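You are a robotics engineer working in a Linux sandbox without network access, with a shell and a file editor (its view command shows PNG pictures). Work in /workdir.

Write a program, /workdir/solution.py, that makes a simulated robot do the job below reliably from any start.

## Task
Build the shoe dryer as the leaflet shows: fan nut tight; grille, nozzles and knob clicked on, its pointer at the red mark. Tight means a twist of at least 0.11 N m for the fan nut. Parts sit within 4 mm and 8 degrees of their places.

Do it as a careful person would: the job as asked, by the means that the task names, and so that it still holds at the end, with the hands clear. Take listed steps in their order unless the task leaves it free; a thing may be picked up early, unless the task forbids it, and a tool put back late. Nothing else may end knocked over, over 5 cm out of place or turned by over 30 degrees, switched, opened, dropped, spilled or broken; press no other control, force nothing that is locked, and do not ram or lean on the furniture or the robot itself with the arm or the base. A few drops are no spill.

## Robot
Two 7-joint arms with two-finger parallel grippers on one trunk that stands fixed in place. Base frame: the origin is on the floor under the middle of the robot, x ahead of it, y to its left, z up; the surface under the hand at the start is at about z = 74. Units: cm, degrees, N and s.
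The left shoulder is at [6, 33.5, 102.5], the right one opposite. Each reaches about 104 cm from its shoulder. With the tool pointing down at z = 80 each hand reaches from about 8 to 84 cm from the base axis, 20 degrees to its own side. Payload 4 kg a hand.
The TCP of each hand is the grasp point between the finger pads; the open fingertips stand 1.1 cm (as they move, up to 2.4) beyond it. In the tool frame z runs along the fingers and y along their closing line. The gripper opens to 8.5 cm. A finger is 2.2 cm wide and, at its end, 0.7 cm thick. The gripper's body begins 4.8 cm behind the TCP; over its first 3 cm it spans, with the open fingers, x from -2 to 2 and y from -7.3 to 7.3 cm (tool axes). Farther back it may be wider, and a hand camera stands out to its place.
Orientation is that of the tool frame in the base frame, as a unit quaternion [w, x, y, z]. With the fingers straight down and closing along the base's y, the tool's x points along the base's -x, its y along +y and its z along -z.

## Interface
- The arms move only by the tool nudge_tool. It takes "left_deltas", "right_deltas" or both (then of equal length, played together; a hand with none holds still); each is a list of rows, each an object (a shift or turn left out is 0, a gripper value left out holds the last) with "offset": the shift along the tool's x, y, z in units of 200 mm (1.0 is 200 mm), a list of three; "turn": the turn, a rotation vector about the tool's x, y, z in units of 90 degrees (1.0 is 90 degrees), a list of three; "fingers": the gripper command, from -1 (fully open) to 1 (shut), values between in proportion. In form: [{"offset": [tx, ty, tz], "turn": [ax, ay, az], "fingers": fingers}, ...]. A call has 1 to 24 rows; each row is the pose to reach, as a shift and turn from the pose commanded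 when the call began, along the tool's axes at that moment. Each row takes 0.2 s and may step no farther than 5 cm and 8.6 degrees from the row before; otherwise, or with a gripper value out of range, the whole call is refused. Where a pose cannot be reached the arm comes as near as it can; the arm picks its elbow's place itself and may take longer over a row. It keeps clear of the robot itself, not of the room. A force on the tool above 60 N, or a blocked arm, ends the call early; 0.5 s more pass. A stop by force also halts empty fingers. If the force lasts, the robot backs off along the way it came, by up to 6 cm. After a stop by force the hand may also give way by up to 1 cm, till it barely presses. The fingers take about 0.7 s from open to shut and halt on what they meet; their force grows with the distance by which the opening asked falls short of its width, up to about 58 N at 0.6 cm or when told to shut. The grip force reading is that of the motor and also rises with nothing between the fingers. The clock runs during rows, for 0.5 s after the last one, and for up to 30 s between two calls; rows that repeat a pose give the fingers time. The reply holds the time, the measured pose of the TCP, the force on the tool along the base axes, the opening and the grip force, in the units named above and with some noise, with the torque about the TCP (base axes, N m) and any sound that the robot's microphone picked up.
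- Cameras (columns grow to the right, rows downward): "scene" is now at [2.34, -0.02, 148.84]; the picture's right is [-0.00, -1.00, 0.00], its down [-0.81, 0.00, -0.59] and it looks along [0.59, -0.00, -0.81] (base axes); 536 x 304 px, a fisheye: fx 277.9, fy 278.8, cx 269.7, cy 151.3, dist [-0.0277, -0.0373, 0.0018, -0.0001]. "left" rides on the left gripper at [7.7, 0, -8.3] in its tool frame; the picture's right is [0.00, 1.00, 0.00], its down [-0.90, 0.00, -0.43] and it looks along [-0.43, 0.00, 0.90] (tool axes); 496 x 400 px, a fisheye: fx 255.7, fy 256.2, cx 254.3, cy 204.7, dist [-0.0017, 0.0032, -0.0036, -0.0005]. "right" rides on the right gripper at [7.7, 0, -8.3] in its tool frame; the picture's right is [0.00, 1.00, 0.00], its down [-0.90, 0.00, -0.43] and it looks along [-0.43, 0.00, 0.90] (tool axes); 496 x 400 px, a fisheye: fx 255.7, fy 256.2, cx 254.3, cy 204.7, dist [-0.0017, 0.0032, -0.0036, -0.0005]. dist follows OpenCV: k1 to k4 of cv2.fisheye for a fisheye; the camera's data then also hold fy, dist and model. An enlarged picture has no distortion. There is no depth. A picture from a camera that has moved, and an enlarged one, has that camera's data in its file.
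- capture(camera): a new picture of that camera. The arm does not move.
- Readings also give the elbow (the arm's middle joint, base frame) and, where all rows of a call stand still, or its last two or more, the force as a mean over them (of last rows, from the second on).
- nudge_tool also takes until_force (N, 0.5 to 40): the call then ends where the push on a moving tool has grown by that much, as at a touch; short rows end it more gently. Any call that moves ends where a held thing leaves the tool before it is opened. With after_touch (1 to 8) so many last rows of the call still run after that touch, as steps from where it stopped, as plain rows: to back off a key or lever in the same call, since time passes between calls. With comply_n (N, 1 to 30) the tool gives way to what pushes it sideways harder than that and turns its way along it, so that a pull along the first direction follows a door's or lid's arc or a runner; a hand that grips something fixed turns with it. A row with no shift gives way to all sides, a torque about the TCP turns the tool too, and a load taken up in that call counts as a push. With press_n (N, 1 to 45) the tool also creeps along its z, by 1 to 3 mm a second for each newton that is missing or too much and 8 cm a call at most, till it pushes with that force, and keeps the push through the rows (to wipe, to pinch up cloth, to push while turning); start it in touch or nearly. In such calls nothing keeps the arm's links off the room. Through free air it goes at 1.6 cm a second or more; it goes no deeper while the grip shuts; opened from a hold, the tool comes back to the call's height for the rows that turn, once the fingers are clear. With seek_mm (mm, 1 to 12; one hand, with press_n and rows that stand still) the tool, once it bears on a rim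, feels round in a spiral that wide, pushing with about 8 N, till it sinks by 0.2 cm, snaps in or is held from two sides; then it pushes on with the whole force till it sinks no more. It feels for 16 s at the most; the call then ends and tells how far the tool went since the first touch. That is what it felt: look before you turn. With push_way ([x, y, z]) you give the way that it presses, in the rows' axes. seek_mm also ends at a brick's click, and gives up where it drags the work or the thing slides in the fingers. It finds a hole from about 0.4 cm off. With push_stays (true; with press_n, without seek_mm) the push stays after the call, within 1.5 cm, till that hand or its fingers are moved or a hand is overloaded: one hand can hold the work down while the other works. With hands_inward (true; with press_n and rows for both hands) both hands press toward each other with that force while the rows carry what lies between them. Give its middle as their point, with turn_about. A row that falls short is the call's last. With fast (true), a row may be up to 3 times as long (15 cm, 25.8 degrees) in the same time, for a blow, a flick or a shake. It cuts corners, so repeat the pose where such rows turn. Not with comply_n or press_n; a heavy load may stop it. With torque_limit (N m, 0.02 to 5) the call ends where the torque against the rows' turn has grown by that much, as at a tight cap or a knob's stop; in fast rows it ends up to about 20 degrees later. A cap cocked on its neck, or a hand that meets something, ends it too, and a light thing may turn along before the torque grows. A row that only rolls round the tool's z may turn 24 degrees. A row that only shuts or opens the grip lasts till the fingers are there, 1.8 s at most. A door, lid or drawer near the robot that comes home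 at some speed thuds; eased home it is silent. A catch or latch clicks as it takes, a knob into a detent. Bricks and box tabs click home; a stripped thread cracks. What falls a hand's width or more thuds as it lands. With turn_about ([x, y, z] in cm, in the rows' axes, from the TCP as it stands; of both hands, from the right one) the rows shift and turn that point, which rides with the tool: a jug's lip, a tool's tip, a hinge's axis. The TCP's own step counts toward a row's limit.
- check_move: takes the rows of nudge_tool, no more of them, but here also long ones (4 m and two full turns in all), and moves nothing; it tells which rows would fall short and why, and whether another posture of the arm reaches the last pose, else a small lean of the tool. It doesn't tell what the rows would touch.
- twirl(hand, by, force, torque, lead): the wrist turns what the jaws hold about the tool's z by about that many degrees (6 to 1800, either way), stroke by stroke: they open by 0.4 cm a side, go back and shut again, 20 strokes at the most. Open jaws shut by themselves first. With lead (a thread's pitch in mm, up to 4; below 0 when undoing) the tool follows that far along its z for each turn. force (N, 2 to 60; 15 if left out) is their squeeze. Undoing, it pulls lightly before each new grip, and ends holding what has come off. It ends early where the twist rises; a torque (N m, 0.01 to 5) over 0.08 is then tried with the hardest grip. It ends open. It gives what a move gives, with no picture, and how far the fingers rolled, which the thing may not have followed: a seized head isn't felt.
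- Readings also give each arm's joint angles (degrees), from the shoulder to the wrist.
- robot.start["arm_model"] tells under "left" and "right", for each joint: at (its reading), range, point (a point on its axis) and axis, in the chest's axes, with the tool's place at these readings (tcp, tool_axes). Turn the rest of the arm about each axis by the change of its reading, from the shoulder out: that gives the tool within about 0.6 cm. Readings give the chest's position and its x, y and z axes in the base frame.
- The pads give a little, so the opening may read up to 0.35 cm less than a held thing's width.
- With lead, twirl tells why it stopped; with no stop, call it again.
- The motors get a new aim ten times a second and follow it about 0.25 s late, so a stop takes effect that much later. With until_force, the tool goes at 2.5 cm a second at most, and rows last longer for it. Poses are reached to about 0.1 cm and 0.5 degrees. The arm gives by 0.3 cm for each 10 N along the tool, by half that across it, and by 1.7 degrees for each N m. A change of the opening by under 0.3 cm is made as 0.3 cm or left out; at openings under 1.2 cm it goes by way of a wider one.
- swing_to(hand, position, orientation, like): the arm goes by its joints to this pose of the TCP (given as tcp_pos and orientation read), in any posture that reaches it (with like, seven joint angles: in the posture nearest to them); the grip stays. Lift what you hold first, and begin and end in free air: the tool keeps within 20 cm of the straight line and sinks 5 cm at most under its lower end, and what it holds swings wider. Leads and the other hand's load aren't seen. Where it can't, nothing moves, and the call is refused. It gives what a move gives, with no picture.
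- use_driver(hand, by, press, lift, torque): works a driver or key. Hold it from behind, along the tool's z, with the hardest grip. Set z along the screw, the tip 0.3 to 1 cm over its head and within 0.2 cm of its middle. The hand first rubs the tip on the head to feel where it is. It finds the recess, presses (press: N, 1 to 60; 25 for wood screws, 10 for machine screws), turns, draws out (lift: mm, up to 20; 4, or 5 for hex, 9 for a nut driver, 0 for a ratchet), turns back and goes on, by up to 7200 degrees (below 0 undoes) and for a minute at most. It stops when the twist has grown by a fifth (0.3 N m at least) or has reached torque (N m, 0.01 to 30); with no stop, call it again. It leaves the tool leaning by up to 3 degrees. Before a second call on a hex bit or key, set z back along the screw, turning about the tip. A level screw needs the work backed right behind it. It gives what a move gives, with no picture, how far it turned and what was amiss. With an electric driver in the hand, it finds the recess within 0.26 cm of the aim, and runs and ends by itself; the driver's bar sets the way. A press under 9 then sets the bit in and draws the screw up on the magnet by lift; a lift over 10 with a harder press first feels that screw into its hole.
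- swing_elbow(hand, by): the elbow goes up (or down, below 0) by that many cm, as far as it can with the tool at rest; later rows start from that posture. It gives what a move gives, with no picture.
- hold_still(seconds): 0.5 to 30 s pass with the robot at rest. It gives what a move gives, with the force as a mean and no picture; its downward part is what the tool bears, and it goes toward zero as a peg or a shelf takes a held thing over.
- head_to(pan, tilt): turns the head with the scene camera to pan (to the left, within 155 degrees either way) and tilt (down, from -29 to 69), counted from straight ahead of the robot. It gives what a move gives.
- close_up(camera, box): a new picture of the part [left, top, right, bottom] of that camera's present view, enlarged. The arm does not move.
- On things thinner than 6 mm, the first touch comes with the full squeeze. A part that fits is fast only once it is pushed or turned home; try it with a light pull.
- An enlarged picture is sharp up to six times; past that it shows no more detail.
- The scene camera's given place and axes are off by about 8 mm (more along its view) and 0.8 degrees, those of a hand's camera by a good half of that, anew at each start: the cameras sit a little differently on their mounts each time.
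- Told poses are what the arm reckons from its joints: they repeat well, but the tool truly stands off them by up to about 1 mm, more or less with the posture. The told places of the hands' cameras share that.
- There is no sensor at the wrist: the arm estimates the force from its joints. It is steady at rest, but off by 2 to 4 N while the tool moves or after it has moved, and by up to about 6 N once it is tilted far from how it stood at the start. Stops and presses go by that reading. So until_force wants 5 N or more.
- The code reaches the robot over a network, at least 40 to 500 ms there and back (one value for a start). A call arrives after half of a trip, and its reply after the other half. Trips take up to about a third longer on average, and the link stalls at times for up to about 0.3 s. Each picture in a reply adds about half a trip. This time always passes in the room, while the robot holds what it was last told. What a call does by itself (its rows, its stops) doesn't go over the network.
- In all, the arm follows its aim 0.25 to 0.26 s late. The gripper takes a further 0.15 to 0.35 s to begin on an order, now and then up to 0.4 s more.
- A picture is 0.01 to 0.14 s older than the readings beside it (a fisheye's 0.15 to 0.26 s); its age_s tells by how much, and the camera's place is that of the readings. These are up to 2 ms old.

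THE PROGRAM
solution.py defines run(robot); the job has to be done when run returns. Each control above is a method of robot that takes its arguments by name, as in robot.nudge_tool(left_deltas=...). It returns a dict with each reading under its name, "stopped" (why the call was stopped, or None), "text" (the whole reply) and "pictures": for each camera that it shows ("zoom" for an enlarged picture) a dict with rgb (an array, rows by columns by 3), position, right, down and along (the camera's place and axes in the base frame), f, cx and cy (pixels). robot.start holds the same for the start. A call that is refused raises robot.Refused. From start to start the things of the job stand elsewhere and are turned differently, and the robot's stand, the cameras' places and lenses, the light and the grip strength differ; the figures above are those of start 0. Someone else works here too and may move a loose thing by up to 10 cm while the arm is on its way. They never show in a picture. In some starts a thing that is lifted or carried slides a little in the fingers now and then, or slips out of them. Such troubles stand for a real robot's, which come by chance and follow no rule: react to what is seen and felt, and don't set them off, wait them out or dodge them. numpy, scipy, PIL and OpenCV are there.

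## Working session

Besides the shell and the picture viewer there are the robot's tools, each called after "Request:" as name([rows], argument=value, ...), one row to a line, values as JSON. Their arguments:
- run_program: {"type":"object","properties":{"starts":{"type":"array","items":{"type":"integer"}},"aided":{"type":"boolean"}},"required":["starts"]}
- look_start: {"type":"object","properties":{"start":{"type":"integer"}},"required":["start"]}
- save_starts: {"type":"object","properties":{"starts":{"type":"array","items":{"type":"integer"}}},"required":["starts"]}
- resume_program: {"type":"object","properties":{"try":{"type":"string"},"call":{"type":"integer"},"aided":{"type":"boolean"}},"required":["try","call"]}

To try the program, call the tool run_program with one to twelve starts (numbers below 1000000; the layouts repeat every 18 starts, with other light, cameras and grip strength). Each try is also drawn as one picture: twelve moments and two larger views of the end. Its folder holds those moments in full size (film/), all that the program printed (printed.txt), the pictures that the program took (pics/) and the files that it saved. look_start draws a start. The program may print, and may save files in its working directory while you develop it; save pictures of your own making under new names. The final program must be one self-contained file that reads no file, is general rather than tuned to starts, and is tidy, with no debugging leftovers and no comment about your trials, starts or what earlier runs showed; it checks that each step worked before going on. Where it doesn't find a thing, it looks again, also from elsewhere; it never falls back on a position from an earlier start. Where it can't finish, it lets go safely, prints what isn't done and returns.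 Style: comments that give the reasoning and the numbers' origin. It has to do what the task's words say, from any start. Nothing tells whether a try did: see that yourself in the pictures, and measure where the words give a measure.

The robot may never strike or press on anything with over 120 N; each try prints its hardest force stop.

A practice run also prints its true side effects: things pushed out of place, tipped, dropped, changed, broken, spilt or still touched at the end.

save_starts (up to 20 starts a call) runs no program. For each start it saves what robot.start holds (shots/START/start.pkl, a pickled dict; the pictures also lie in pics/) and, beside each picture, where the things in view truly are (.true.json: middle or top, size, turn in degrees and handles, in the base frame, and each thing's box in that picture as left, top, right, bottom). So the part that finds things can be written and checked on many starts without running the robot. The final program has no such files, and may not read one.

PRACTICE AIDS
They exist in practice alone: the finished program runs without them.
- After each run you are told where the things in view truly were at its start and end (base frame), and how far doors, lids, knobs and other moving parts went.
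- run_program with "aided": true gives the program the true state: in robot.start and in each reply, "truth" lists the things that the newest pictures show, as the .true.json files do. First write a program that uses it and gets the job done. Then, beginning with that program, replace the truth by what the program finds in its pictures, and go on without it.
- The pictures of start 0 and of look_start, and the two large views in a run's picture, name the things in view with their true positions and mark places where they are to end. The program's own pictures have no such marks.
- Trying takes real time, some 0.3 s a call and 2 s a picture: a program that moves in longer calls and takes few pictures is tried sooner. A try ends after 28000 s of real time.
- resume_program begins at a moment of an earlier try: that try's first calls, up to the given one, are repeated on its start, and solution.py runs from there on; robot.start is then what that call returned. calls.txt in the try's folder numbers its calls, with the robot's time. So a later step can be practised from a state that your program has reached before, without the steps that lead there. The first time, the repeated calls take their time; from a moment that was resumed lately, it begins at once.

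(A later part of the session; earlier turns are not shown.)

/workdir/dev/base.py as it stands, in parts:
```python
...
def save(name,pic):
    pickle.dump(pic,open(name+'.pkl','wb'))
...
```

Request:
run_program(starts=[2042,2043,2044,2045,2046,2047,2048,2049,2050,2051,2052,2053])

```text
start 2042: the program ran to its end; ended at 1037 s after 497 calls; force stops 0; side effects: none; picture: runs/043_start2042/film.png
truly, at the start (base frame, cm): fan wheel middle [61.5, -30.5, 76.3], turned -90.0 degrees; dust filter middle [34.8, -42.7, 75.9], turned 50.0 degrees; scent cartridge middle [46.1, -36.7, 77.4], turned 54.0 degrees; lint strainer middle [42.5, 14.0, 75.6], turned -90.0 degrees; long air pipe middle [65.9, 35.2, 81.9], turned 43.0 degrees; lint strainer middle [42.5, 21.0, 75.6], turned -90.0 degrees; long air pipe middle [62.5, 21.0, 81.9], turned -90.0 degrees; lint strainer middle [42.5, 28.0, 75.6], turned -90.0 degrees; short air pipe middle [62.5, 14.0, 79.4], turned -90.0 degrees; lint strainer middle [42.5, 35.0, 75.6], turned -90.0 degrees; short air pipe middle [62.5, 28.0, 79.4], turned -90.0 degrees; fan nut middle [50.9, -30.1, 75.5], turned 170.0 degrees; fan grille middle [60.5, -44.5, 76.7], turned -90.0 degrees; timer knob middle [49.5, -45.7, 75.9], turned -83.0 degrees; blue shoe nozzle middle [52.0, 14.0, 78.0], turned -90.0 degrees; blue shoe nozzle middle [52.0, 29.0, 78.0], turned -90.0 degrees
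truly, at the end (base frame, cm): fan wheel middle [54.1, -6.9, 78.2], turned -76.0 degrees; dust filter middle [54.2, -6.9, 82.1], turned 93.0 degrees; scent cartridge middle [63.8, -6.8, 80.4], turned 90.0 degrees; lint strainer middle [62.6, -17.8, 78.6], turned -136.0 degrees; long air pipe middle [62.6, -17.7, 86.4], turned -47.0 degrees; lint strainer middle [62.5, 3.9, 78.6], turned -105.0 degrees; long air pipe middle [62.5, 3.9, 86.4], turned -105.0 degrees; lint strainer middle [45.7, -17.7, 78.6], turned -59.0 degrees; short air pipe middle [45.6, 3.9, 83.9], turned -74.0 degrees; lint strainer middle [45.7, 3.8, 78.6], turned -120.0 degrees; short air pipe middle [45.6, -17.7, 83.9], turned -135.0 degrees; fan nut middle [54.1, -7.0, 80.3], turned -160.0 degrees; fan grille middle [54.1, -7.0, 83.6], turned -45.0 degrees; timer knob middle [44.3, -7.0, 81.5], turned -90.0 degrees; blue shoe nozzle middle [62.6, -17.7, 95.0], turned -150.0 degrees; blue shoe nozzle middle [62.5, 3.9, 95.0], turned -31.0 degrees
Trouble: the orange nozzle is not as it was seen.
The shoe dryer is built.

start 2043: the program ran to its end; ended at 1384 s after 574 calls; force stops 0; side effects: none; picture: runs/043_start2043/film.png
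truly, at the start (base frame, cm): fan wheel middle [32.1, -37.9, 76.3], turned -24.0 degrees; dust filter middle [38.5, -51.7, 75.9], turned -145.0 degrees; scent cartridge middle [56.4, -36.8, 77.4], turned 53.0 degrees; lint strainer middle [42.5, 9.0, 75.6], turned -90.0 degrees; long air pipe middle [63.2, 32.6, 82.0], turned -3.0 degrees; lint strainer middle [42.5, 16.0, 75.6], turned -90.0 degrees; long air pipe middle [62.5, 16.0, 81.9], turned -90.0 degrees; lint strainer middle [42.5, 23.0, 75.6], turned -90.0 degrees; short air pipe middle [62.5, 9.0, 79.4], turned -90.0 degrees; lint strainer middle [44.0, 31.6, 75.6], turned -177.0 degrees; short air pipe middle [62.5, 23.0, 79.4], turned -90.0 degrees; fan nut middle [50.6, -55.3, 75.5], turned 171.0 degrees; fan grille middle [60.5, -49.5, 76.7], turned -90.0 degrees; timer knob middle [45.9, -40.4, 75.9], turned 178.0 degrees; blue shoe nozzle middle [52.0, 9.0, 78.0], turned -90.0 degrees; blue shoe nozzle middle [52.0, 24.0, 78.0], turned -90.0 degrees
truly, at the end (base frame, cm): fan wheel middle [54.1, -12.0, 78.2], turned 9.0 degrees; dust filter middle [54.2, -12.0, 82.1], turned -87.0 degrees; scent cartridge middle [63.8, -11.9, 80.4], turned 90.0 degrees; lint strainer middle [45.7, -22.7, 78.6], turned -135.0 degrees; long air pipe middle [62.6, -22.8, 86.4], turned 0.0 degrees; lint strainer middle [62.6, -22.8, 78.6], turned -119.0 degrees; long air pipe middle [62.6, -1.2, 86.4], turned 61.0 degrees; lint strainer middle [62.6, -1.2, 78.6], turned -105.0 degrees; short air pipe middle [45.6, -1.1, 83.9], turned -90.0 degrees; lint strainer middle [45.7, -1.2, 78.6], turned 141.0 degrees; short air pipe middle [45.6, -22.8, 83.9], turned -135.0 degrees; fan nut middle [54.1, -12.0,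 80.3], turned -137.0 degrees; fan grille middle [54.1, -12.0, 83.6], turned -45.0 degrees; timer knob middle [44.3, -12.0, 81.5], turned -91.0 degrees; blue shoe nozzle middle [62.6, -22.8, 95.0], turned -135.0 degrees; blue shoe nozzle middle [62.6, -1.2, 95.0], turned 105.0 degrees
Trouble: a part slipped out of the fingers.
The shoe dryer is built.

start 2044: the program ran to its end; ended at 1129 s after 554 calls; force stops 0; side effects: none; picture: runs/043_start2044/film.png
truly, at the start (base frame, cm): fan wheel middle [61.5, -30.5, 76.3], turned -90.0 degrees; dust filter middle [38.5, -45.0, 75.9], turned -47.0 degrees; scent cartridge middle [51.3, -25.7, 77.4], turned 169.0 degrees; lint strainer middle [42.5, 14.0, 75.6], turned -90.0 degrees; long air pipe middle [67.7, 37.1, 81.9], turned 81.0 degrees; lint strainer middle [42.5, 21.0, 75.6], turned -90.0 degrees; long air pipe middle [62.5, 21.0, 81.9], turned -90.0 degrees; lint strainer middle [42.5, 28.0, 75.6], turned -90.0 degrees; short air pipe middle [62.5, 14.0, 79.4], turned -90.0 degrees; lint strainer middle [43.3, 37.2, 75.6], turned -64.0 degrees; short air pipe middle [62.5, 28.0, 79.4], turned -90.0 degrees; fan nut middle [32.5, -35.9, 75.5], turned 135.0 degrees; fan grille middle [60.5, -44.5, 76.7], turned -90.0 degrees; timer knob middle [54.2, -31.0, 75.9], turned 72.0 degrees; blue shoe nozzle middle [52.0, 14.0, 78.0], turned -90.0 degrees; blue shoe nozzle middle [52.0, 29.0, 78.0], turned -90.0 degrees
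truly, at the end (base frame, cm): fan wheel middle [54.0, -7.0, 78.2], turned -60.0 degrees; dust filter middle [54.2, -6.9, 82.0], turned -2.0 degrees; scent cartridge middle [63.8, -6.9, 80.4], turned 90.0 degrees; lint strainer middle [62.6, -17.7, 78.6], turned -134.0 degrees; long air pipe middle [62.5, -17.8, 86.4], turned 53.0 degrees; lint strainer middle [45.6, -17.8, 78.6], turned -124.0 degrees; long air pipe middle [62.5, 3.9, 86.4], turned -104.0 degrees; lint strainer middle [62.6, 3.8, 78.6], turned -161.0 degrees; short air pipe middle [45.6, 3.9, 83.9], turned -75.0 degrees; lint strainer middle [45.6, 3.8, 78.6], turned -98.0 degrees; short air pipe middle [45.5, -17.7, 83.9], turned -125.0 degrees; fan nut middle [54.1, -7.0, 80.3], turned 172.0 degrees; fan grille middle [54.1, -7.0, 83.6], turned -45.0 degrees; timer knob middle [44.3, -7.0, 81.5], turned -91.0 degrees; blue shoe nozzle middle [62.5, -17.8, 95.0], turned -150.0 degrees; blue shoe nozzle middle [62.5, 3.9, 95.1], turned -30.0 degrees
Trouble: the fingers did not get the strainer.
Trouble: a part slipped out of the fingers.
Trouble: a part slipped out of the fingers.
Trouble: a part slipped out of the fingers.
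The shoe dryer is built.

start 2045: the program ran to its end; ended at 1195 s after 505 calls; force stops 0; side effects: none; picture: runs/043_start2045/film.png
truly, at the start (base frame, cm): fan wheel middle [57.2, -29.2, 76.3], turned -115.0 degrees; dust filter middle [42.7, -47.3, 75.9], turned -95.0 degrees; scent cartridge middle [46.0, -40.0, 77.4], turned 1.0 degrees; lint strainer middle [47.5, 14.0, 75.6], turned -90.0 degrees; long air pipe middle [67.5, 35.0, 81.9], turned -90.0 degrees; lint strainer middle [47.5, 21.0, 75.6], turned -90.0 degrees; long air pipe middle [67.5, 21.0, 81.9], turned -90.0 degrees; lint strainer middle [47.5, 28.0, 75.6], turned -90.0 degrees; short air pipe middle [67.5, 14.0, 79.4], turned -90.0 degrees; lint strainer middle [47.5, 35.0, 75.6], turned -90.0 degrees; short air pipe middle [67.5, 28.0, 79.4], turned -90.0 degrees; fan nut middle [42.7, -33.0, 75.5], turned -168.0 degrees; fan grille middle [66.6, -41.8, 76.7], turned -172.0 degrees; timer knob middle [52.8, -39.3, 75.9], turned 133.0 degrees; blue shoe nozzle middle [57.0, 14.0, 78.0], turned -90.0 degrees; blue shoe nozzle middle [57.0, 29.0, 78.0], turned -90.0 degrees
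truly, at the end (base frame, cm): fan wheel middle [59.1, -7.0, 78.2], turned -81.0 degrees; dust filter middle [59.1, -6.9, 82.0], turned -22.0 degrees; scent cartridge middle [68.8, -6.8, 80.4], turned -90.0 degrees; lint strainer middle [67.6, 3.9, 78.6], turned 0.0 degrees; long air pipe middle [67.7, 3.9, 86.4], turned -120.0 degrees; lint strainer middle [67.7, -17.7, 78.6], turned -120.0 degrees; long air pipe middle [67.6, -17.7, 86.4], turned -151.0 degrees; lint strainer middle [50.6, -17.7, 78.6], turned -14.0 degrees; short air pipe middle [50.6, 3.9, 83.9], turned -90.0 degrees; lint strainer middle [50.7, 3.8, 78.6], turned -134.0 degrees; short air pipe middle [50.6, -17.7, 83.9], turned -134.0 degrees; fan nut middle [59.1, -6.9, 80.3], turned -101.0 degrees; fan grille middle [59.1, -6.9, 83.6], turned -127.0 degrees; timer knob middle [49.3, -6.9, 81.5], turned -90.0 degrees; blue shoe nozzle middle [67.6, -17.6, 95.0], turned -135.0 degrees; blue shoe nozzle middle [67.6, 3.9, 95.1], turned -45.0 degrees
Trouble: the fingers did not get the fan wheel.
The shoe dryer is built.

start 2046: the program ran to its end; ended at 1003 s after 424 calls; force stops 0; side effects: none; picture: runs/043_start2046/film.png
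truly, at the start (base frame, cm): fan wheel middle [55.3, -26.0, 76.3], turned 33.0 degrees; dust filter middle [27.8, -25.4, 75.9], turned 54.0 degrees; scent cartridge middle [36.0, -34.9, 77.4], turned 14.0 degrees; lint strainer middle [37.5, 19.0, 75.6], turned -90.0 degrees; long air pipe middle [54.1, 42.6, 81.9], turned 58.0 degrees; lint strainer middle [61.0, 42.5, 75.6], turned 117.0 degrees; long air pipe middle [57.5, 26.0, 81.9], turned -90.0 degrees; lint strainer middle [37.5, 33.0, 75.6], turned -90.0 degrees; short air pipe middle [57.5, 19.0, 79.4], turned -90.0 degrees; lint strainer middle [39.8, 42.1, 75.6], turned -99.0 degrees; short air pipe middle [57.5, 33.0, 79.4], turned -90.0 degrees; fan nut middle [37.8, -41.0, 75.5], turned -145.0 degrees; fan grille middle [55.5, -39.5, 76.7], turned -90.0 degrees; timer knob middle [46.4, -46.2, 75.9], turned 174.0 degrees; blue shoe nozzle middle [47.0, 19.0, 78.0], turned -90.0 degrees; blue shoe nozzle middle [47.0, 34.0, 78.0], turned -90.0 degrees
truly, at the end (base frame, cm): fan wheel middle [49.1, -2.0, 78.2], turned 52.0 degrees; dust filter middle [49.1, -2.0, 82.0], turned 89.0 degrees; scent cartridge middle [58.8, -1.9, 80.4], turned 90.0 degrees; lint strainer middle [57.6, -12.7, 78.6], turned -135.0 degrees; long air pipe middle [57.6, 8.8, 86.4], turned 13.0 degrees; lint strainer middle [40.7, 8.7, 78.6], turned -112.0 degrees; long air pipe middle [57.6, -12.8, 86.4], turned -166.0 degrees; lint strainer middle [57.6, 8.8, 78.6], turned -106.0 degrees; short air pipe middle [40.6, 8.9, 83.9], turned -91.0 degrees; lint strainer middle [40.7, -12.7, 78.6], turned 160.0 degrees; short air pipe middle [40.7, -12.7, 83.9], turned -151.0 degrees; fan nut middle [49.1, -2.0, 80.3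], turned -64.0 degrees; fan grille middle [49.1, -2.0, 83.6], turned -60.0 degrees; timer knob middle [39.3, -2.0, 81.5], turned -89.0 degrees; blue shoe nozzle middle [57.6, -12.8, 95.1], turned -135.0 degrees; blue shoe nozzle middle [57.6, 8.8, 95.0], turned 165.0 degrees
The shoe dryer is built.

start 2047: the program ran to its end; ended at 1191 s after 470 calls; force stops 0; side effects: none; picture: runs/043_start2047/film.png
truly, at the start (base frame, cm): fan wheel middle [57.0, -19.4, 76.3], turned 95.0 degrees; dust filter middle [28.0, -27.6, 75.9], turned -114.0 degrees; scent cartridge middle [31.1, -16.0, 77.4], turned -27.0 degrees; lint strainer middle [37.5, 24.0, 75.6], turned -90.0 degrees; long air pipe middle [53.6, 46.4, 81.9], turned 81.0 degrees; lint strainer middle [37.5, 31.0, 75.6], turned -90.0 degrees; long air pipe middle [57.5, 31.0, 81.9], turned -90.0 degrees; lint strainer middle [37.5, 38.0, 75.6], turned -90.0 degrees; short air pipe middle [57.5, 24.0, 79.4], turned -90.0 degrees; lint strainer middle [37.3, 46.9, 75.6], turned -1.0 degrees; short air pipe middle [67.9, 47.1, 75.8], turned -87.0 degrees; fan nut middle [37.5, -37.8, 75.5], turned -80.0 degrees; fan grille middle [54.1, -37.6, 76.7], turned 68.0 degrees; timer knob middle [37.4, -31.9, 75.9], turned -82.0 degrees; blue shoe nozzle middle [47.0, 24.0, 78.0], turned -90.0 degrees; blue shoe nozzle middle [47.0, 39.0, 78.0], turned -90.0 degrees
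truly, at the end (base frame, cm): fan wheel middle [49.1, 3.0, 78.2], turned 111.0 degrees; dust filter middle [49.1, 3.0, 82.0], turned -68.0 degrees; scent cartridge middle [58.8, 2.9, 80.4], turned 90.0 degrees; lint strainer middle [57.6, -7.7, 78.6], turned -120.0 degrees; long air pipe middle [57.5, -7.7, 86.4], turned 22.0 degrees; lint strainer middle [40.6, 13.8, 78.6], turned -105.0 degrees; long air pipe middle [57.5, 13.8, 86.4], turned -105.0 degrees; lint strainer middle [40.6, -7.7, 78.6], turned -165.0 degrees; short air pipe middle [40.5, -7.7, 83.9], turned 180.0 degrees; lint strainer middle [57.6, 13.8, 78.6], turned -47.0 degrees; short air pipe middle [40.6, 13.9, 83.9], turned 179.0 degrees; fan nut middle [49.1, 3.0, 80.3], turned -1.0 degrees; fan grille middle [49.1, 3.0, 83.6], turned 114.0 degrees; timer knob middle [39.3, 3.1, 81.5], turned -90.0 degrees; blue shoe nozzle middle [57.5, -7.8, 95.0], turned -120.0 degrees; blue shoe nozzle middle [57.5, 13.8, 95.0], turned -180.0 degrees
The shoe dryer is built.

start 2048: the program ran to its end; ended at 952 s after 451 calls; force stops 0; side effects: none; picture: runs/043_start2048/film.png
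truly, at the start (base frame, cm): fan wheel middle [56.5, -25.5, 76.3], turned -90.0 degrees; dust filter middle [33.4, -38.9, 75.9], turned -40.0 degrees; scent cartridge middle [48.6, -23.9, 77.4], turned 130.0 degrees; lint strainer middle [37.5, 19.0, 75.6], turned -90.0 degrees; long air pipe middle [62.6, 42.5, 81.9], turned 1.0 degrees; lint strainer middle [37.5, 26.0, 75.6], turned -90.0 degrees; long air pipe middle [57.5, 26.0, 81.9], turned -90.0 degrees; lint strainer middle [37.5, 33.0, 75.6], turned -90.0 degrees; short air pipe middle [57.5, 19.0, 79.4], turned -90.0 degrees; lint strainer middle [37.5, 40.0, 75.6], turned -90.0 degrees; short air pipe middle [53.9, 42.6, 79.4], turned -166.0 degrees; fan nut middle [35.2, -21.0, 75.5], turned 11.0 degrees; fan grille middle [56.3, -40.2, 76.7], turned -104.0 degrees; timer knob middle [41.9, -28.0, 75.9], turned -102.0 degrees; blue shoe nozzle middle [47.0, 19.0, 78.0], turned -90.0 degrees; blue shoe nozzle middle [47.0, 34.0, 78.0], turned -90.0 degrees
truly, at the end (base frame, cm): fan wheel middle [49.1, -1.9, 78.2], turned -59.0 degrees; dust filter middle [49.1, -1.9, 82.0], turned 0.0 degrees; scent cartridge middle [58.8, -1.8, 80.4], turned 90.0 degrees; lint strainer middle [57.6, -12.8, 78.6], turned -118.0 degrees; long air pipe middle [57.6, -12.8, 86.4], turned -88.0 degrees; lint strainer middle [57.6, 8.8, 78.6], turned -96.0 degrees; long air pipe middle [57.6, 8.9, 86.4], turned -105.0 degrees; lint strainer middle [40.6, 8.9, 78.6], turned -105.0 degrees; short air pipe middle [40.6, 8.9, 83.9], turned -101.0 degrees; lint strainer middle [40.7, -12.8, 78.6], turned -175.0 degrees; short air pipe middle [40.6, -12.7, 83.9], turned 111.0 degrees; fan nut middle [49.1, -1.9, 80.3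], turned 63.0 degrees; fan grille middle [49.1, -1.9, 83.6], turned -59.0 degrees; timer knob middle [39.3, -1.9, 81.5], turned -90.0 degrees; blue shoe nozzle middle [57.5, -12.8, 95.0], turned -135.0 degrees; blue shoe nozzle middle [57.6, 8.9, 95.0], turned 165.0 degrees
Trouble: the fingers met something beside the fan wheel.
The shoe dryer is built.

start 2049: the program ran to its end; ended at 1031 s after 433 calls; force stops 0; side effects: none; picture: runs/043_start2049/film.png
truly, at the start (base frame, cm): fan wheel middle [50.0, -24.0, 76.3], turned -81.0 degrees; dust filter middle [28.4, -34.7, 75.9], turned 159.0 degrees; scent cartridge middle [38.7, -36.3, 77.4], turned -69.0 degrees; lint strainer middle [37.5, 19.0, 75.6], turned -90.0 degrees; long air pipe middle [57.5, 40.0, 81.9], turned -90.0 degrees; lint strainer middle [37.5, 26.0, 75.6], turned -90.0 degrees; long air pipe middle [57.5, 26.0, 81.9], turned -90.0 degrees; lint strainer middle [37.5, 33.0, 75.6], turned -90.0 degrees; short air pipe middle [57.5, 19.0, 79.4], turned -90.0 degrees; lint strainer middle [37.5, 40.0, 75.6], turned -90.0 degrees; short air pipe middle [57.5, 33.0, 79.4], turned -90.0 degrees; fan nut middle [39.5, -22.0, 75.5], turned -169.0 degrees; fan grille middle [55.5, -39.5, 76.7], turned -90.0 degrees; timer knob middle [39.6, -27.6, 75.9], turned -72.0 degrees; blue shoe nozzle middle [47.0, 19.0, 78.0], turned -90.0 degrees; blue shoe nozzle middle [47.0, 34.0, 78.0], turned -90.0 degrees
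truly, at the end (base frame, cm): fan wheel middle [49.2, -1.9, 78.2], turned -67.0 degrees; dust filter middle [49.1, -1.9, 82.0], turned -157.0 degrees; scent cartridge middle [58.8, -1.8, 80.4], turned -90.0 degrees; lint strainer middle [57.6, -12.8, 78.6], turned -135.0 degrees; long air pipe middle [57.6, 8.9, 86.4], turned -134.0 degrees; lint strainer middle [57.6, 8.8, 78.6], turned -85.0 degrees; long air pipe middle [57.6, -12.7, 86.4], turned -165.0 degrees; lint strainer middle [40.7, 8.8, 78.6], turned -105.0 degrees; short air pipe middle [40.6, 8.9, 83.9], turned -90.0 degrees; lint strainer middle [40.6, -12.7, 78.6], turned -180.0 degrees; short air pipe middle [40.6, -12.7, 83.9], turned -150.0 degrees; fan grille middle [49.1, -1.9, 83.6], turned -60.0 degrees; timer knob middle [39.3, -2.0, 81.5], turned -90.0 degrees; blue shoe nozzle middle [57.6, -12.7, 95.0], turned -150.0 degrees; blue shoe nozzle middle [57.6, 8.9, 95.0], turned 165.0 degrees; orange shoe nozzle middle [40.6, -12.7, 90.1], turned -165.0 degrees
The shoe dryer is built.

start 2050: the program ran to its end; ended at 1984 s after 929 calls; force stops 0; side effects: none; picture: runs/043_start2050/film.png
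truly, at the start (base frame, cm): fan wheel middle [61.5, -35.5, 76.3], turned -90.0 degrees; dust filter middle [47.9, -39.6, 75.9], turned 77.0 degrees; scent cartridge middle [34.9, -37.8, 77.4], turned -122.0 degrees; lint strainer middle [42.5, 9.0, 75.6], turned -90.0 degrees; long air pipe middle [62.5, 30.0, 81.9], turned -90.0 degrees; lint strainer middle [42.5, 16.0, 75.6], turned -90.0 degrees; long air pipe middle [62.5, 16.0, 81.9], turned -90.0 degrees; lint strainer middle [42.5, 23.0, 75.6], turned -90.0 degrees; short air pipe middle [62.5, 9.0, 79.4], turned -90.0 degrees; lint strainer middle [38.1, 31.1, 75.6], turned -113.0 degrees; short air pipe middle [62.5, 23.0, 79.4], turned -90.0 degrees; fan nut middle [34.4, -46.8, 75.5], turned -45.0 degrees; fan grille middle [60.5, -49.5, 76.7], turned -90.0 degrees; timer knob middle [47.4, -56.4, 75.9], turned -116.0 degrees; blue shoe nozzle middle [52.0, 9.0, 78.0], turned -90.0 degrees; blue shoe nozzle middle [52.0, 24.0, 78.0], turned -90.0 degrees
truly, at the end (base frame, cm): fan wheel middle [54.1, -11.9, 78.2], turned -60.0 degrees; dust filter middle [54.2, -11.9, 82.1], turned 110.0 degrees; scent cartridge middle [63.8, -11.9, 80.4], turned -90.0 degrees; lint strainer middle [45.6, -22.7, 78.6], turned -135.0 degrees; long air pipe middle [62.6, -1.2, 86.4], turned 175.0 degrees; lint strainer middle [62.6, -22.8, 78.6], turned -120.0 degrees; long air pipe middle [62.6, -22.8, 86.4], turned -120.0 degrees; lint strainer middle [62.7, -1.2, 78.6], turned -106.0 degrees; short air pipe middle [45.5, -1.2, 83.9], turned -105.0 degrees; lint strainer middle [45.7, -1.2, 78.6], turned -153.0 degrees; short air pipe middle [45.6, -22.7, 83.9], turned -136.0 degrees; fan nut middle [54.1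, -12.0, 80.3], turned 22.0 degrees; fan grille middle [54.1, -12.0, 83.6], turned -39.0 degrees; timer knob middle [44.3, -12.0, 81.5], turned -90.0 degrees; blue shoe nozzle middle [62.6, -22.8, 95.0], turned -150.0 degrees; blue shoe nozzle middle [62.6, -1.3, 95.1], turned -30.0 degrees
Trouble: the fingers did not get the filter.
Trouble: a part slipped out of the fingers.
Trouble: the blue nozzle is not home.
Trouble: the blue nozzle is not as it was seen.
Trouble: the long pipe is no longer in its socket.
Trouble: the orange nozzle is not as it was seen.
Trouble: a part slipped out of the fingers.
The shoe dryer is built.

start 2051: the program ran to its end; ended at 1006 s after 455 calls; force stops 0; side effects: none; picture: runs/043_start2051/film.png
truly, at the start (base frame, cm): fan wheel middle [61.5, -20.5, 76.3], turned -90.0 degrees; dust filter middle [49.5, -21.0, 75.9], turned -90.0 degrees; scent cartridge middle [44.1, -33.6, 77.4], turned -64.0 degrees; lint strainer middle [42.5, 24.0, 75.6], turned -90.0 degrees; long air pipe middle [62.5, 45.0, 81.9], turned -90.0 degrees; lint strainer middle [42.5, 31.0, 75.6], turned -90.0 degrees; long air pipe middle [62.5, 31.0, 81.9], turned -90.0 degrees; lint strainer middle [42.5, 38.0, 75.6], turned -90.0 degrees; short air pipe middle [62.5, 24.0, 79.4], turned -90.0 degrees; lint strainer middle [42.5, 45.0, 75.6], turned -90.0 degrees; short air pipe middle [62.5, 38.0, 79.4], turned -90.0 degrees; fan nut middle [40.1, -27.4, 75.5], turned 104.0 degrees; fan grille middle [62.7, -36.5, 76.7], turned 85.0 degrees; timer knob middle [52.1, -38.6, 75.9], turned -160.0 degrees; blue shoe nozzle middle [52.0, 24.0, 78.0], turned -90.0 degrees; blue shoe nozzle middle [52.0, 39.0, 78.0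], turned -90.0 degrees
truly, at the end (base frame, cm): fan wheel middle [54.1, 3.0, 78.2], turned -80.0 degrees; dust filter middle [54.2, 3.1, 82.1], turned -73.0 degrees; scent cartridge middle [63.8, 3.1, 80.4], turned -90.0 degrees; lint strainer middle [62.6, -7.8, 78.6], turned -120.0 degrees; long air pipe middle [62.5, -7.8, 86.4], turned -165.0 degrees; lint strainer middle [45.7, 13.8, 78.6], turned -105.0 degrees; long air pipe middle [62.6, 13.8, 86.4], turned -105.0 degrees; lint strainer middle [45.6, -7.7, 78.6], turned -165.0 degrees; short air pipe middle [45.6, 13.8, 83.9], turned -178.0 degrees; lint strainer middle [62.6, 13.8, 78.6], turned -145.0 degrees; short air pipe middle [45.6, -7.7, 83.9], turned -135.0 degrees; fan nut middle [54.1, 3.0, 80.3], turned -175.0 degrees; fan grille middle [54.1, 3.0, 83.6], turned 130.0 degrees; timer knob middle [44.3, 3.0, 81.5], turned -90.0 degrees; blue shoe nozzle middle [62.5, -7.8, 95.0], turned -135.0 degrees; blue shoe nozzle middle [62.6, 13.8, 95.0], turned -180.0 degrees
Trouble: a part slipped out of the fingers.
The shoe dryer is built.

start 2052: the program ran to its end; ended at 912 s after 415 calls; force stops 0; side effects: none; picture: runs/043_start2052/film.png
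truly, at the start (base frame, cm): fan wheel middle [65.2, -33.7, 76.3], turned -180.0 degrees; dust filter middle [54.5, -31.0, 75.9], turned -90.0 degrees; scent cartridge middle [41.8, -28.1, 77.4], turned 73.0 degrees; lint strainer middle [47.5, 14.0, 75.6], turned -90.0 degrees; long air pipe middle [67.5, 35.0, 81.9], turned -90.0 degrees; lint strainer middle [47.5, 21.0, 75.6], turned -90.0 degrees; long air pipe middle [67.5, 21.0, 81.9], turned -90.0 degrees; lint strainer middle [47.5, 28.0, 75.6], turned -90.0 degrees; short air pipe middle [67.5, 14.0, 79.4], turned -90.0 degrees; lint strainer middle [47.5, 35.0, 75.6], turned -90.0 degrees; short air pipe middle [67.5, 28.0, 79.4], turned -90.0 degrees; fan nut middle [37.8, -40.0, 75.5], turned -140.0 degrees; fan grille middle [64.5, -46.7, 76.7], turned -111.0 degrees; timer knob middle [46.8, -44.6, 75.9], turned 7.0 degrees; blue shoe nozzle middle [57.0, 14.0, 78.0], turned -90.0 degrees; blue shoe nozzle middle [57.0, 29.0, 78.0], turned -90.0 degrees
truly, at the end (base frame, cm): fan wheel middle [59.1, -7.0, 78.2], turned -149.0 degrees; dust filter middle [59.1, -6.9, 82.1], turned -63.0 degrees; scent cartridge middle [68.8, -6.9, 80.4], turned 90.0 degrees; lint strainer middle [67.5, 3.8, 78.6], turned 1.0 degrees; long air pipe middle [67.6, 3.9, 86.4], turned -120.0 degrees; lint strainer middle [67.7, -17.8, 78.6], turned -119.0 degrees; long air pipe middle [67.6, -17.8, 86.4], turned -164.0 degrees; lint strainer middle [50.7, -17.8, 78.6], turned -15.0 degrees; short air pipe middle [50.6, 3.9, 83.9], turned -90.0 degrees; lint strainer middle [50.6, 3.9, 78.6], turned -105.0 degrees; short air pipe middle [50.6, -17.7, 83.9], turned -147.0 degrees; fan nut middle [59.1, -7.0,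 80.3], turned -96.0 degrees; fan grille middle [59.1, -7.0, 83.6], turned -66.0 degrees; timer knob middle [49.3, -7.0, 81.5], turned -90.0 degrees; blue shoe nozzle middle [67.6, -17.8, 95.0], turned -125.0 degrees; blue shoe nozzle middle [67.5, 3.9, 95.1], turned -45.0 degrees
The shoe dryer is built.

start 2053: the program ran to its end; ended at 919 s after 424 calls; force stops 0; side effects: none; picture: runs/043_start2053/film.png
truly, at the start (base frame, cm): fan wheel middle [55.8, -27.0, 76.3], turned -57.0 degrees; dust filter middle [44.5, -26.0, 75.9], turned -90.0 degrees; scent cartridge middle [36.0, -33.6, 77.4], turned -111.0 degrees; lint strainer middle [37.5, 19.0, 75.6], turned -90.0 degrees; long air pipe middle [57.5, 40.0, 81.9], turned -90.0 degrees; lint strainer middle [37.5, 26.0, 75.6], turned -90.0 degrees; long air pipe middle [57.5, 26.0, 81.9], turned -90.0 degrees; lint strainer middle [37.5, 33.0, 75.6], turned -90.0 degrees; short air pipe middle [57.5, 19.0, 79.4], turned -90.0 degrees; lint strainer middle [34.4, 41.4, 75.6], turned 35.0 degrees; short air pipe middle [57.5, 33.0, 79.4], turned -90.0 degrees; fan nut middle [30.3, -32.3, 75.5], turned 167.0 degrees; fan grille middle [55.5, -39.5, 76.7], turned -90.0 degrees; timer knob middle [38.9, -41.5, 75.9], turned 10.0 degrees; blue shoe nozzle middle [47.0, 19.0, 78.0], turned -90.0 degrees; blue shoe nozzle middle [47.0, 34.0, 78.0], turned -90.0 degrees
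truly, at the end (base frame, cm): fan wheel middle [49.1, -2.0, 78.2], turned -39.0 degrees; dust filter middle [49.2, -2.0, 82.0], turned -70.0 degrees; scent cartridge middle [58.8, -1.9, 80.4], turned -90.0 degrees; lint strainer middle [57.5, -12.8, 78.6], turned -134.0 degrees; long air pipe middle [57.5, 8.9, 86.4], turned -135.0 degrees; lint strainer middle [57.6, 8.8, 78.6], turned -86.0 degrees; long air pipe middle [57.6, -12.8, 86.4], turned -165.0 degrees; lint strainer middle [40.7, -12.8, 78.6], turned -133.0 degrees; short air pipe middle [40.6, 8.9, 83.9], turned -90.0 degrees; lint strainer middle [40.7, 8.8, 78.6], turned -19.0 degrees; short air pipe middle [40.7, -12.7, 83.9], turned -150.0 degrees; fan nut middle [49.1, -2.0, 80.3], turned 173.0 degrees; fan grille middle [49.1, -2.0, 83.6], turned -45.0 degrees; timer knob middle [39.3, -2.0, 81.5], turned -89.0 degrees; blue shoe nozzle middle [57.6, -12.8, 95.0], turned -135.0 degrees; blue shoe nozzle middle [57.6, 8.9, 95.0], turned 165.0 degrees
The shoe dryer is built.
```

```bash
cd /workdir; md5sum solution.py dev/final_e.py runs/043_start2042/solution.py; cat dev/ends.py; python3 dev/ends.py 043 2>&1 | tail -3
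```

```text
dbe795284d211fc804fbad34cae8d81f  solution.py
dbe795284d211fc804fbad34cae8d81f  dev/final_e.py
dbe795284d211fc804fbad34cae8d81f  runs/043_start2042/solution.py
import sys,glob
from PIL import Image, ImageDraw
runs=sys.argv[1:]; n=6
M=Image.new('RGB',(260*n,244*((len(runs)+n-1)//n)))
for i,r in enumerate(runs):
    im=Image.open(sorted(glob.glob(r+'/film/*.png'))[-1]).convert('RGB').crop((190,50,450,294)).resize((260,244),Image.LANCZOS)
    ImageDraw.Draw(im).text((4,4),r[-4:],fill='yellow'); M.paste(im,(260*(i%n),244*(i//n)))
M.save('/tmp/ends.png')
    im=Image.open(sorted(glob.glob(r+'/film/*.png'))[-1]).convert('RGB').crop((190,50,450,294)).resize((260,244),Image.LANCZOS)
                  ~~~~~~~~~~~~~~~~~~~~~~~~~~~~~~~~~~^^^^
IndexError: list index out of range
```

View /workdir/runs/043_start2050/film.png

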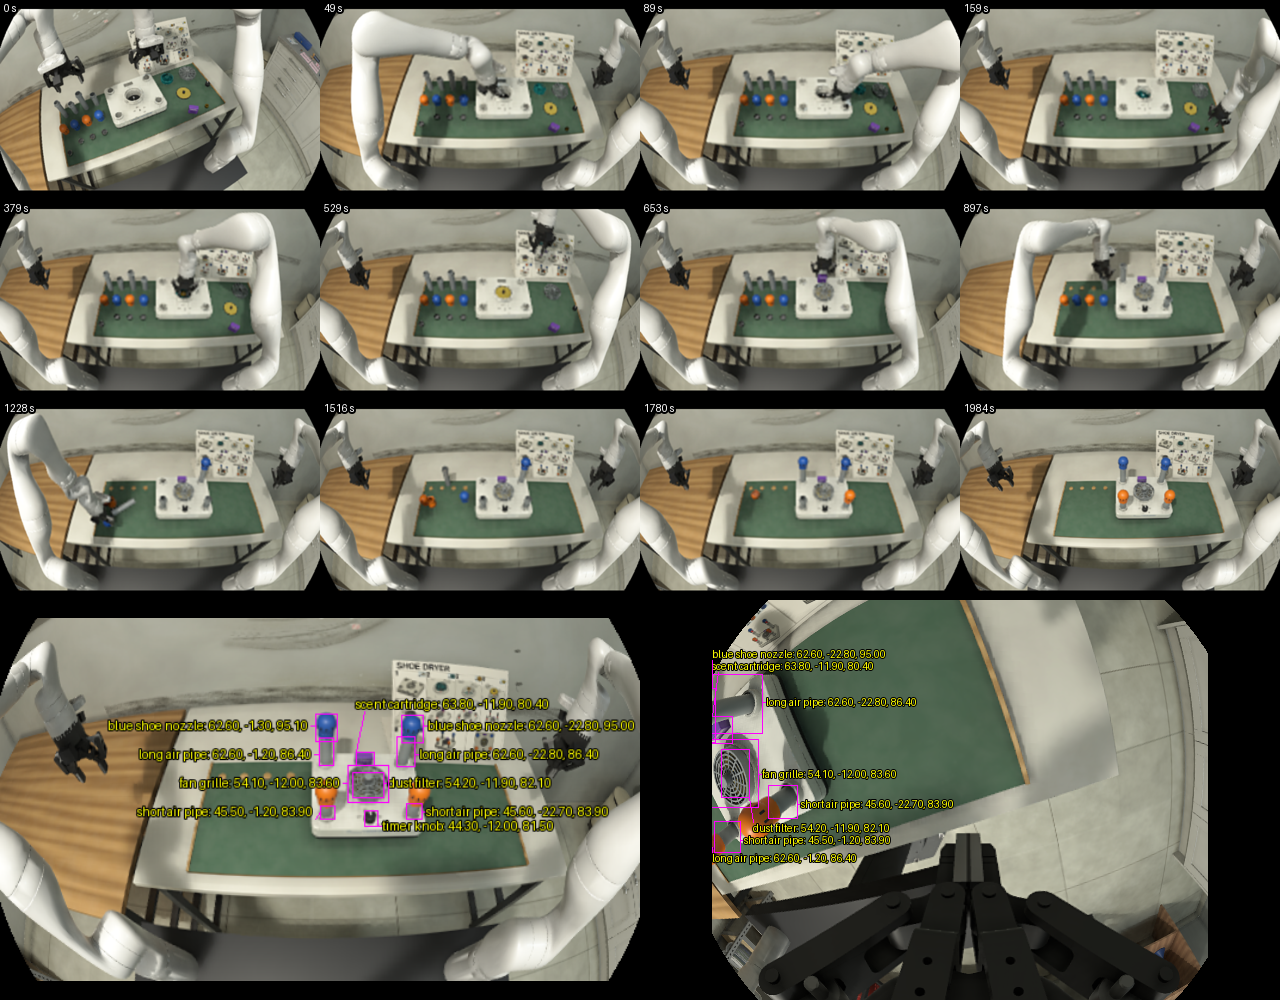

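```bash
cd /workdir; python3 dev/ends.py runs/043_start*; awk '$2>880 && $2<1260 {printf "%s:%s:%s  ", $1,$2,substr($4,1,5)}' runs/043_start2050/calls.txt; ls runs/043_start2050/pics | grep zoom.png | cut -d_ -f1 | sort -n | tr '\n' ' '; grep -c close_up runs/043_start2050/calls.txt
```

```text
378:880.3:nudge  379:882.2:nudge  380:884.2:nudge  381:884.4:close  382:886.4:nudge  383:889.3:nudge  384:889.5:close  385:890.5:nudge  386:894.8:nudge  387:896.5:nudge  388:897.8:nudge  389:901.1:nudge  390:901.3:close  391:903.6:nudge  392:906.5:nudge  393:907.6:nudge  394:908.7:nudge  395:909.8:nudge  396:911.6:nudge  397:913.7:nudge  398:913.9:close  399:916.4:nudge  400:920.1:nudge  401:924.2:nudge  402:924.4:close  403:925.5:nudge  404:929.8:nudge  405:931.4:nudge  406:932.7:nudge  407:937.7:nudge  408:937.9:close  409:940.4:nudge  410:942.4:nudge  411:943.5:nudge  412:944.7:nudge  413:945.8:nudge  414:946.9:nudge  415:948.0:nudge  416:949.0:nudge  417:950.1:nudge  418:951.2:nudge  419:952.7:nudge  420:954.8:nudge  421:955.0:close  422:956.5:nudge  423:960.0:nudge  424:960.1:close  425:961.2:nudge  426:965.5:nudge  427:967.6:nudge  428:969.0:nudge  429:973.3:nudge  430:973.5:close  431:976.0:nudge  432:978.1:nudge  433:979.2:nudge  434:980.2:nudge  435:981.3:nudge  436:982.4:nudge  437:983.5:nudge  438:984.6:nudge  439:985.7:nudge  440:986.8:nudge  441:987.9:nudge  442:989.0:nudge  443:990.1:nudge  444:991.1:nudge  445:992.6:nudge  446:994.7:nudge  447:994.9:close  448:997.2:nudge  449:998.6:nudge  450:1001.5:nudge  451:1002.5:nudge  452:1003.6:nudge  453:1004.7:nudge  454:1005.8:nudge  455:1006.9:nudge  456:1008.0:nudge  457:1009.0:nudge  458:1010.1:nudge  459:1011.2:nudge  460:1012.3:nudge  461:1013.4:nudge  462:1014.5:nudge  463:1015.6:nudge  464:1017.2:nudge  465:1019.2:nudge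  466:1019.4:close  467:1021.4:nudge  468:1021.5:close  469:1026.2:nudge  470:1026.4:close  471:1031.6:nudge  472:1035.1:nudge  473:1035.2:close  474:1043.1:hold_  475:1044.8:nudge  476:1048.5:nudge  477:1051.8:nudge  478:1051.9:close  479:1054.3:nudge  480:1054.5:close  481:1056.7:nudge  482:1056.9:close  483:1059.2:nudge  484:1059.3:close  485:1060.5:nudge  486:1064.0:nudge  487:1066.3:nudge  488:1066.5:close  489:1068.9:nudge  490:1069.1:close  491:1071.3:nudge  492:1071.5:close  493:1073.9:nudge  494:1074.1:close  495:1078.1:nudge  496:1080.4:nudge  497:1080.6:close  498:1081.6:nudge  499:1085.9:nudge  500:1087.6:nudge  501:1088.9:nudge  502:1093.8:nudge  503:1094.0:close  504:1095.6:nudge  505:1097.0:nudge  506:1098.4:nudge  507:1099.8:nudge  508:1101.9:nudge  509:1106.9:nudge  510:1109.4:nudge  511:1109.6:close  512:1113.2:nudge  513:1113.4:close  514:1118.4:nudge  515:1119.9:nudge  516:1120.1:close  517:1126.4:nudge  518:1129.3:nudge  519:1129.5:close  520:1133.3:hold_  521:1135.4:nudge  522:1140.3:nudge  523:1142.4:nudge  524:1142.6:close  525:1145.0:nudge  526:1145.2:close  527:1147.4:nudge  528:1147.5:close  529:1149.8:nudge  530:1149.9:close  531:1151.9:nudge  532:1155.4:nudge  533:1157.7:nudge  534:1157.9:close  535:1160.4:nudge  536:1160.6:close  537:1162.8:nudge  538:1163.0:close  539:1165.3:nudge  540:1165.5:close  541:1172.4:nudge  542:1176.1:nudge  543:1176.3:close  544:1177.6:nudge  545:1179.1:nudge  546:1181.8:nudge  547:1184.1:nudge  548:1184.3:close  549:1187.4:nudge  550:1187.8:close  551:1190.2:nudge  552:1190.5:close  553:1193.3:nudge  554:1193.5:close  555:1199.1:nudge  556:1199.4:close  557:1203.0:nudge  558:1203.2:close  559:1208.2:nudge  560:1209.7:nudge  561:1209.9:close  562:1217.0:nudge  563:1220.9:nudge  564:1221.1:close  565:1222.2:nudge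  566:1226.5:nudge  567:1228.4:nudge  568:1229.7:nudge  569:1233.4:nudge  570:1233.6:close  571:1235.2:nudge  572:1237.6:nudge  573:1239.0:nudge  574:1241.1:nudge  575:1242.9:nudge  576:1243.0:close  577:1245.8:nudge  578:1246.0:close  579:1248.8:nudge  580:1249.0:close  581:1255.3:nudge  582:1258.2:nudge  008 009 012 014 016 019 022 024 027 029 032 036 038 041 043 046 049 052 054 057 061 068 079 083 091 098 101 116 121 124 135 137 139 142 146 148 150 152 156 162 172 175 186 188 190 192 196 198 200 202 206 212 223 237 240 248 258 270 273 279 299 302 310 316 319 325 332 335 341 346 350 357 362 366 372 381 385 391 401 404 411 420 423 430 438 442 448 462 465 471 489 508 510 512 515 521 523 525 527 531 533 535 537 540 546 555 557 560 563 568 570 572 574 578 580 582 585 588 593 595 597 599 601 603 606 609 616 622 624 626 630 637 646 648 651 655 661 666 676 678 680 682 686 688 690 692 694 699 701 703 706 710 712 714 716 718 720 726 733 742 744 747 750 756 765 769 775 791 794 800 802 804 806 810 812 814 816 818 823 826 828 830 833 835 837 840 847 863 867 880 882 884 886 890 892 894 896 899 904 906 908 910 912 914 916 919 925 932 934 936 939 946 953 955 958 962 968 983 218
```

View /tmp/ends.png

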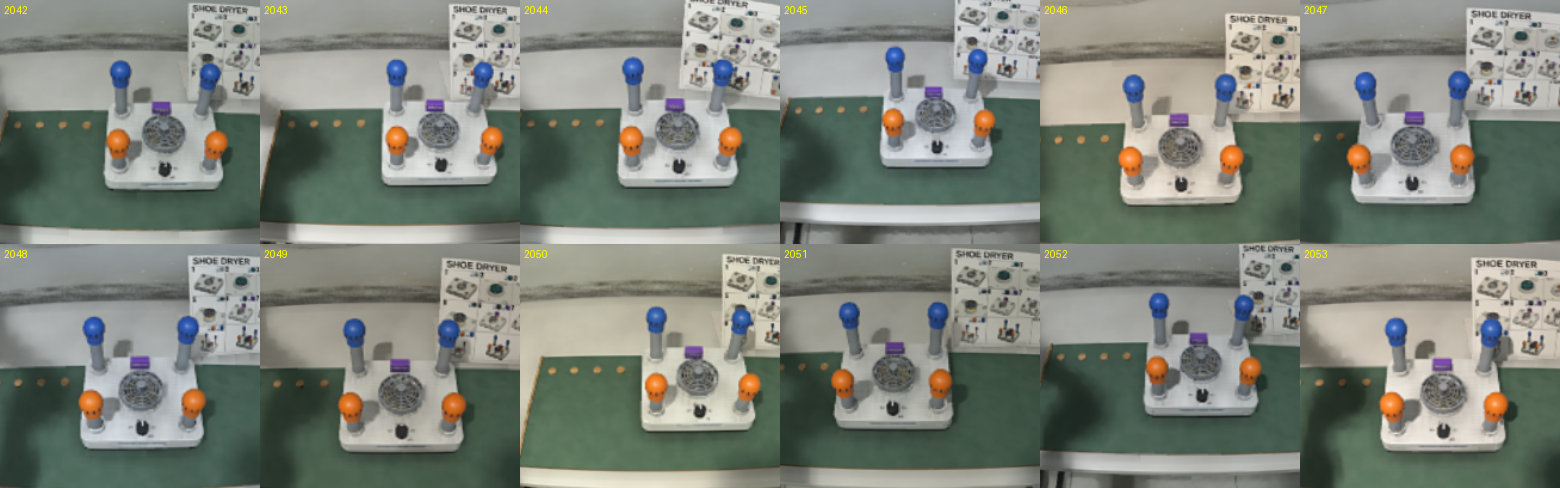

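```bash
cd /workdir; python3 - <<'E'
from PIL import Image, ImageDraw
ks=[448,462,465,471,489,508,510,512,515,540,546,555]
M=Image.new('RGB',(380*4,380*3))
for i,k in enumerate(ks):
    im=Image.open(f'runs/043_start2050/pics/{k}_zoom.png').convert('RGB').resize((380,380),Image.LANCZOS); ImageDraw.Draw(im).text((3,3),str(k),fill='yellow'); M.paste(im,(380*(i%4),380*(i//4)))
M.save('/tmp/m.png')
E
```

```text
(no output)
```

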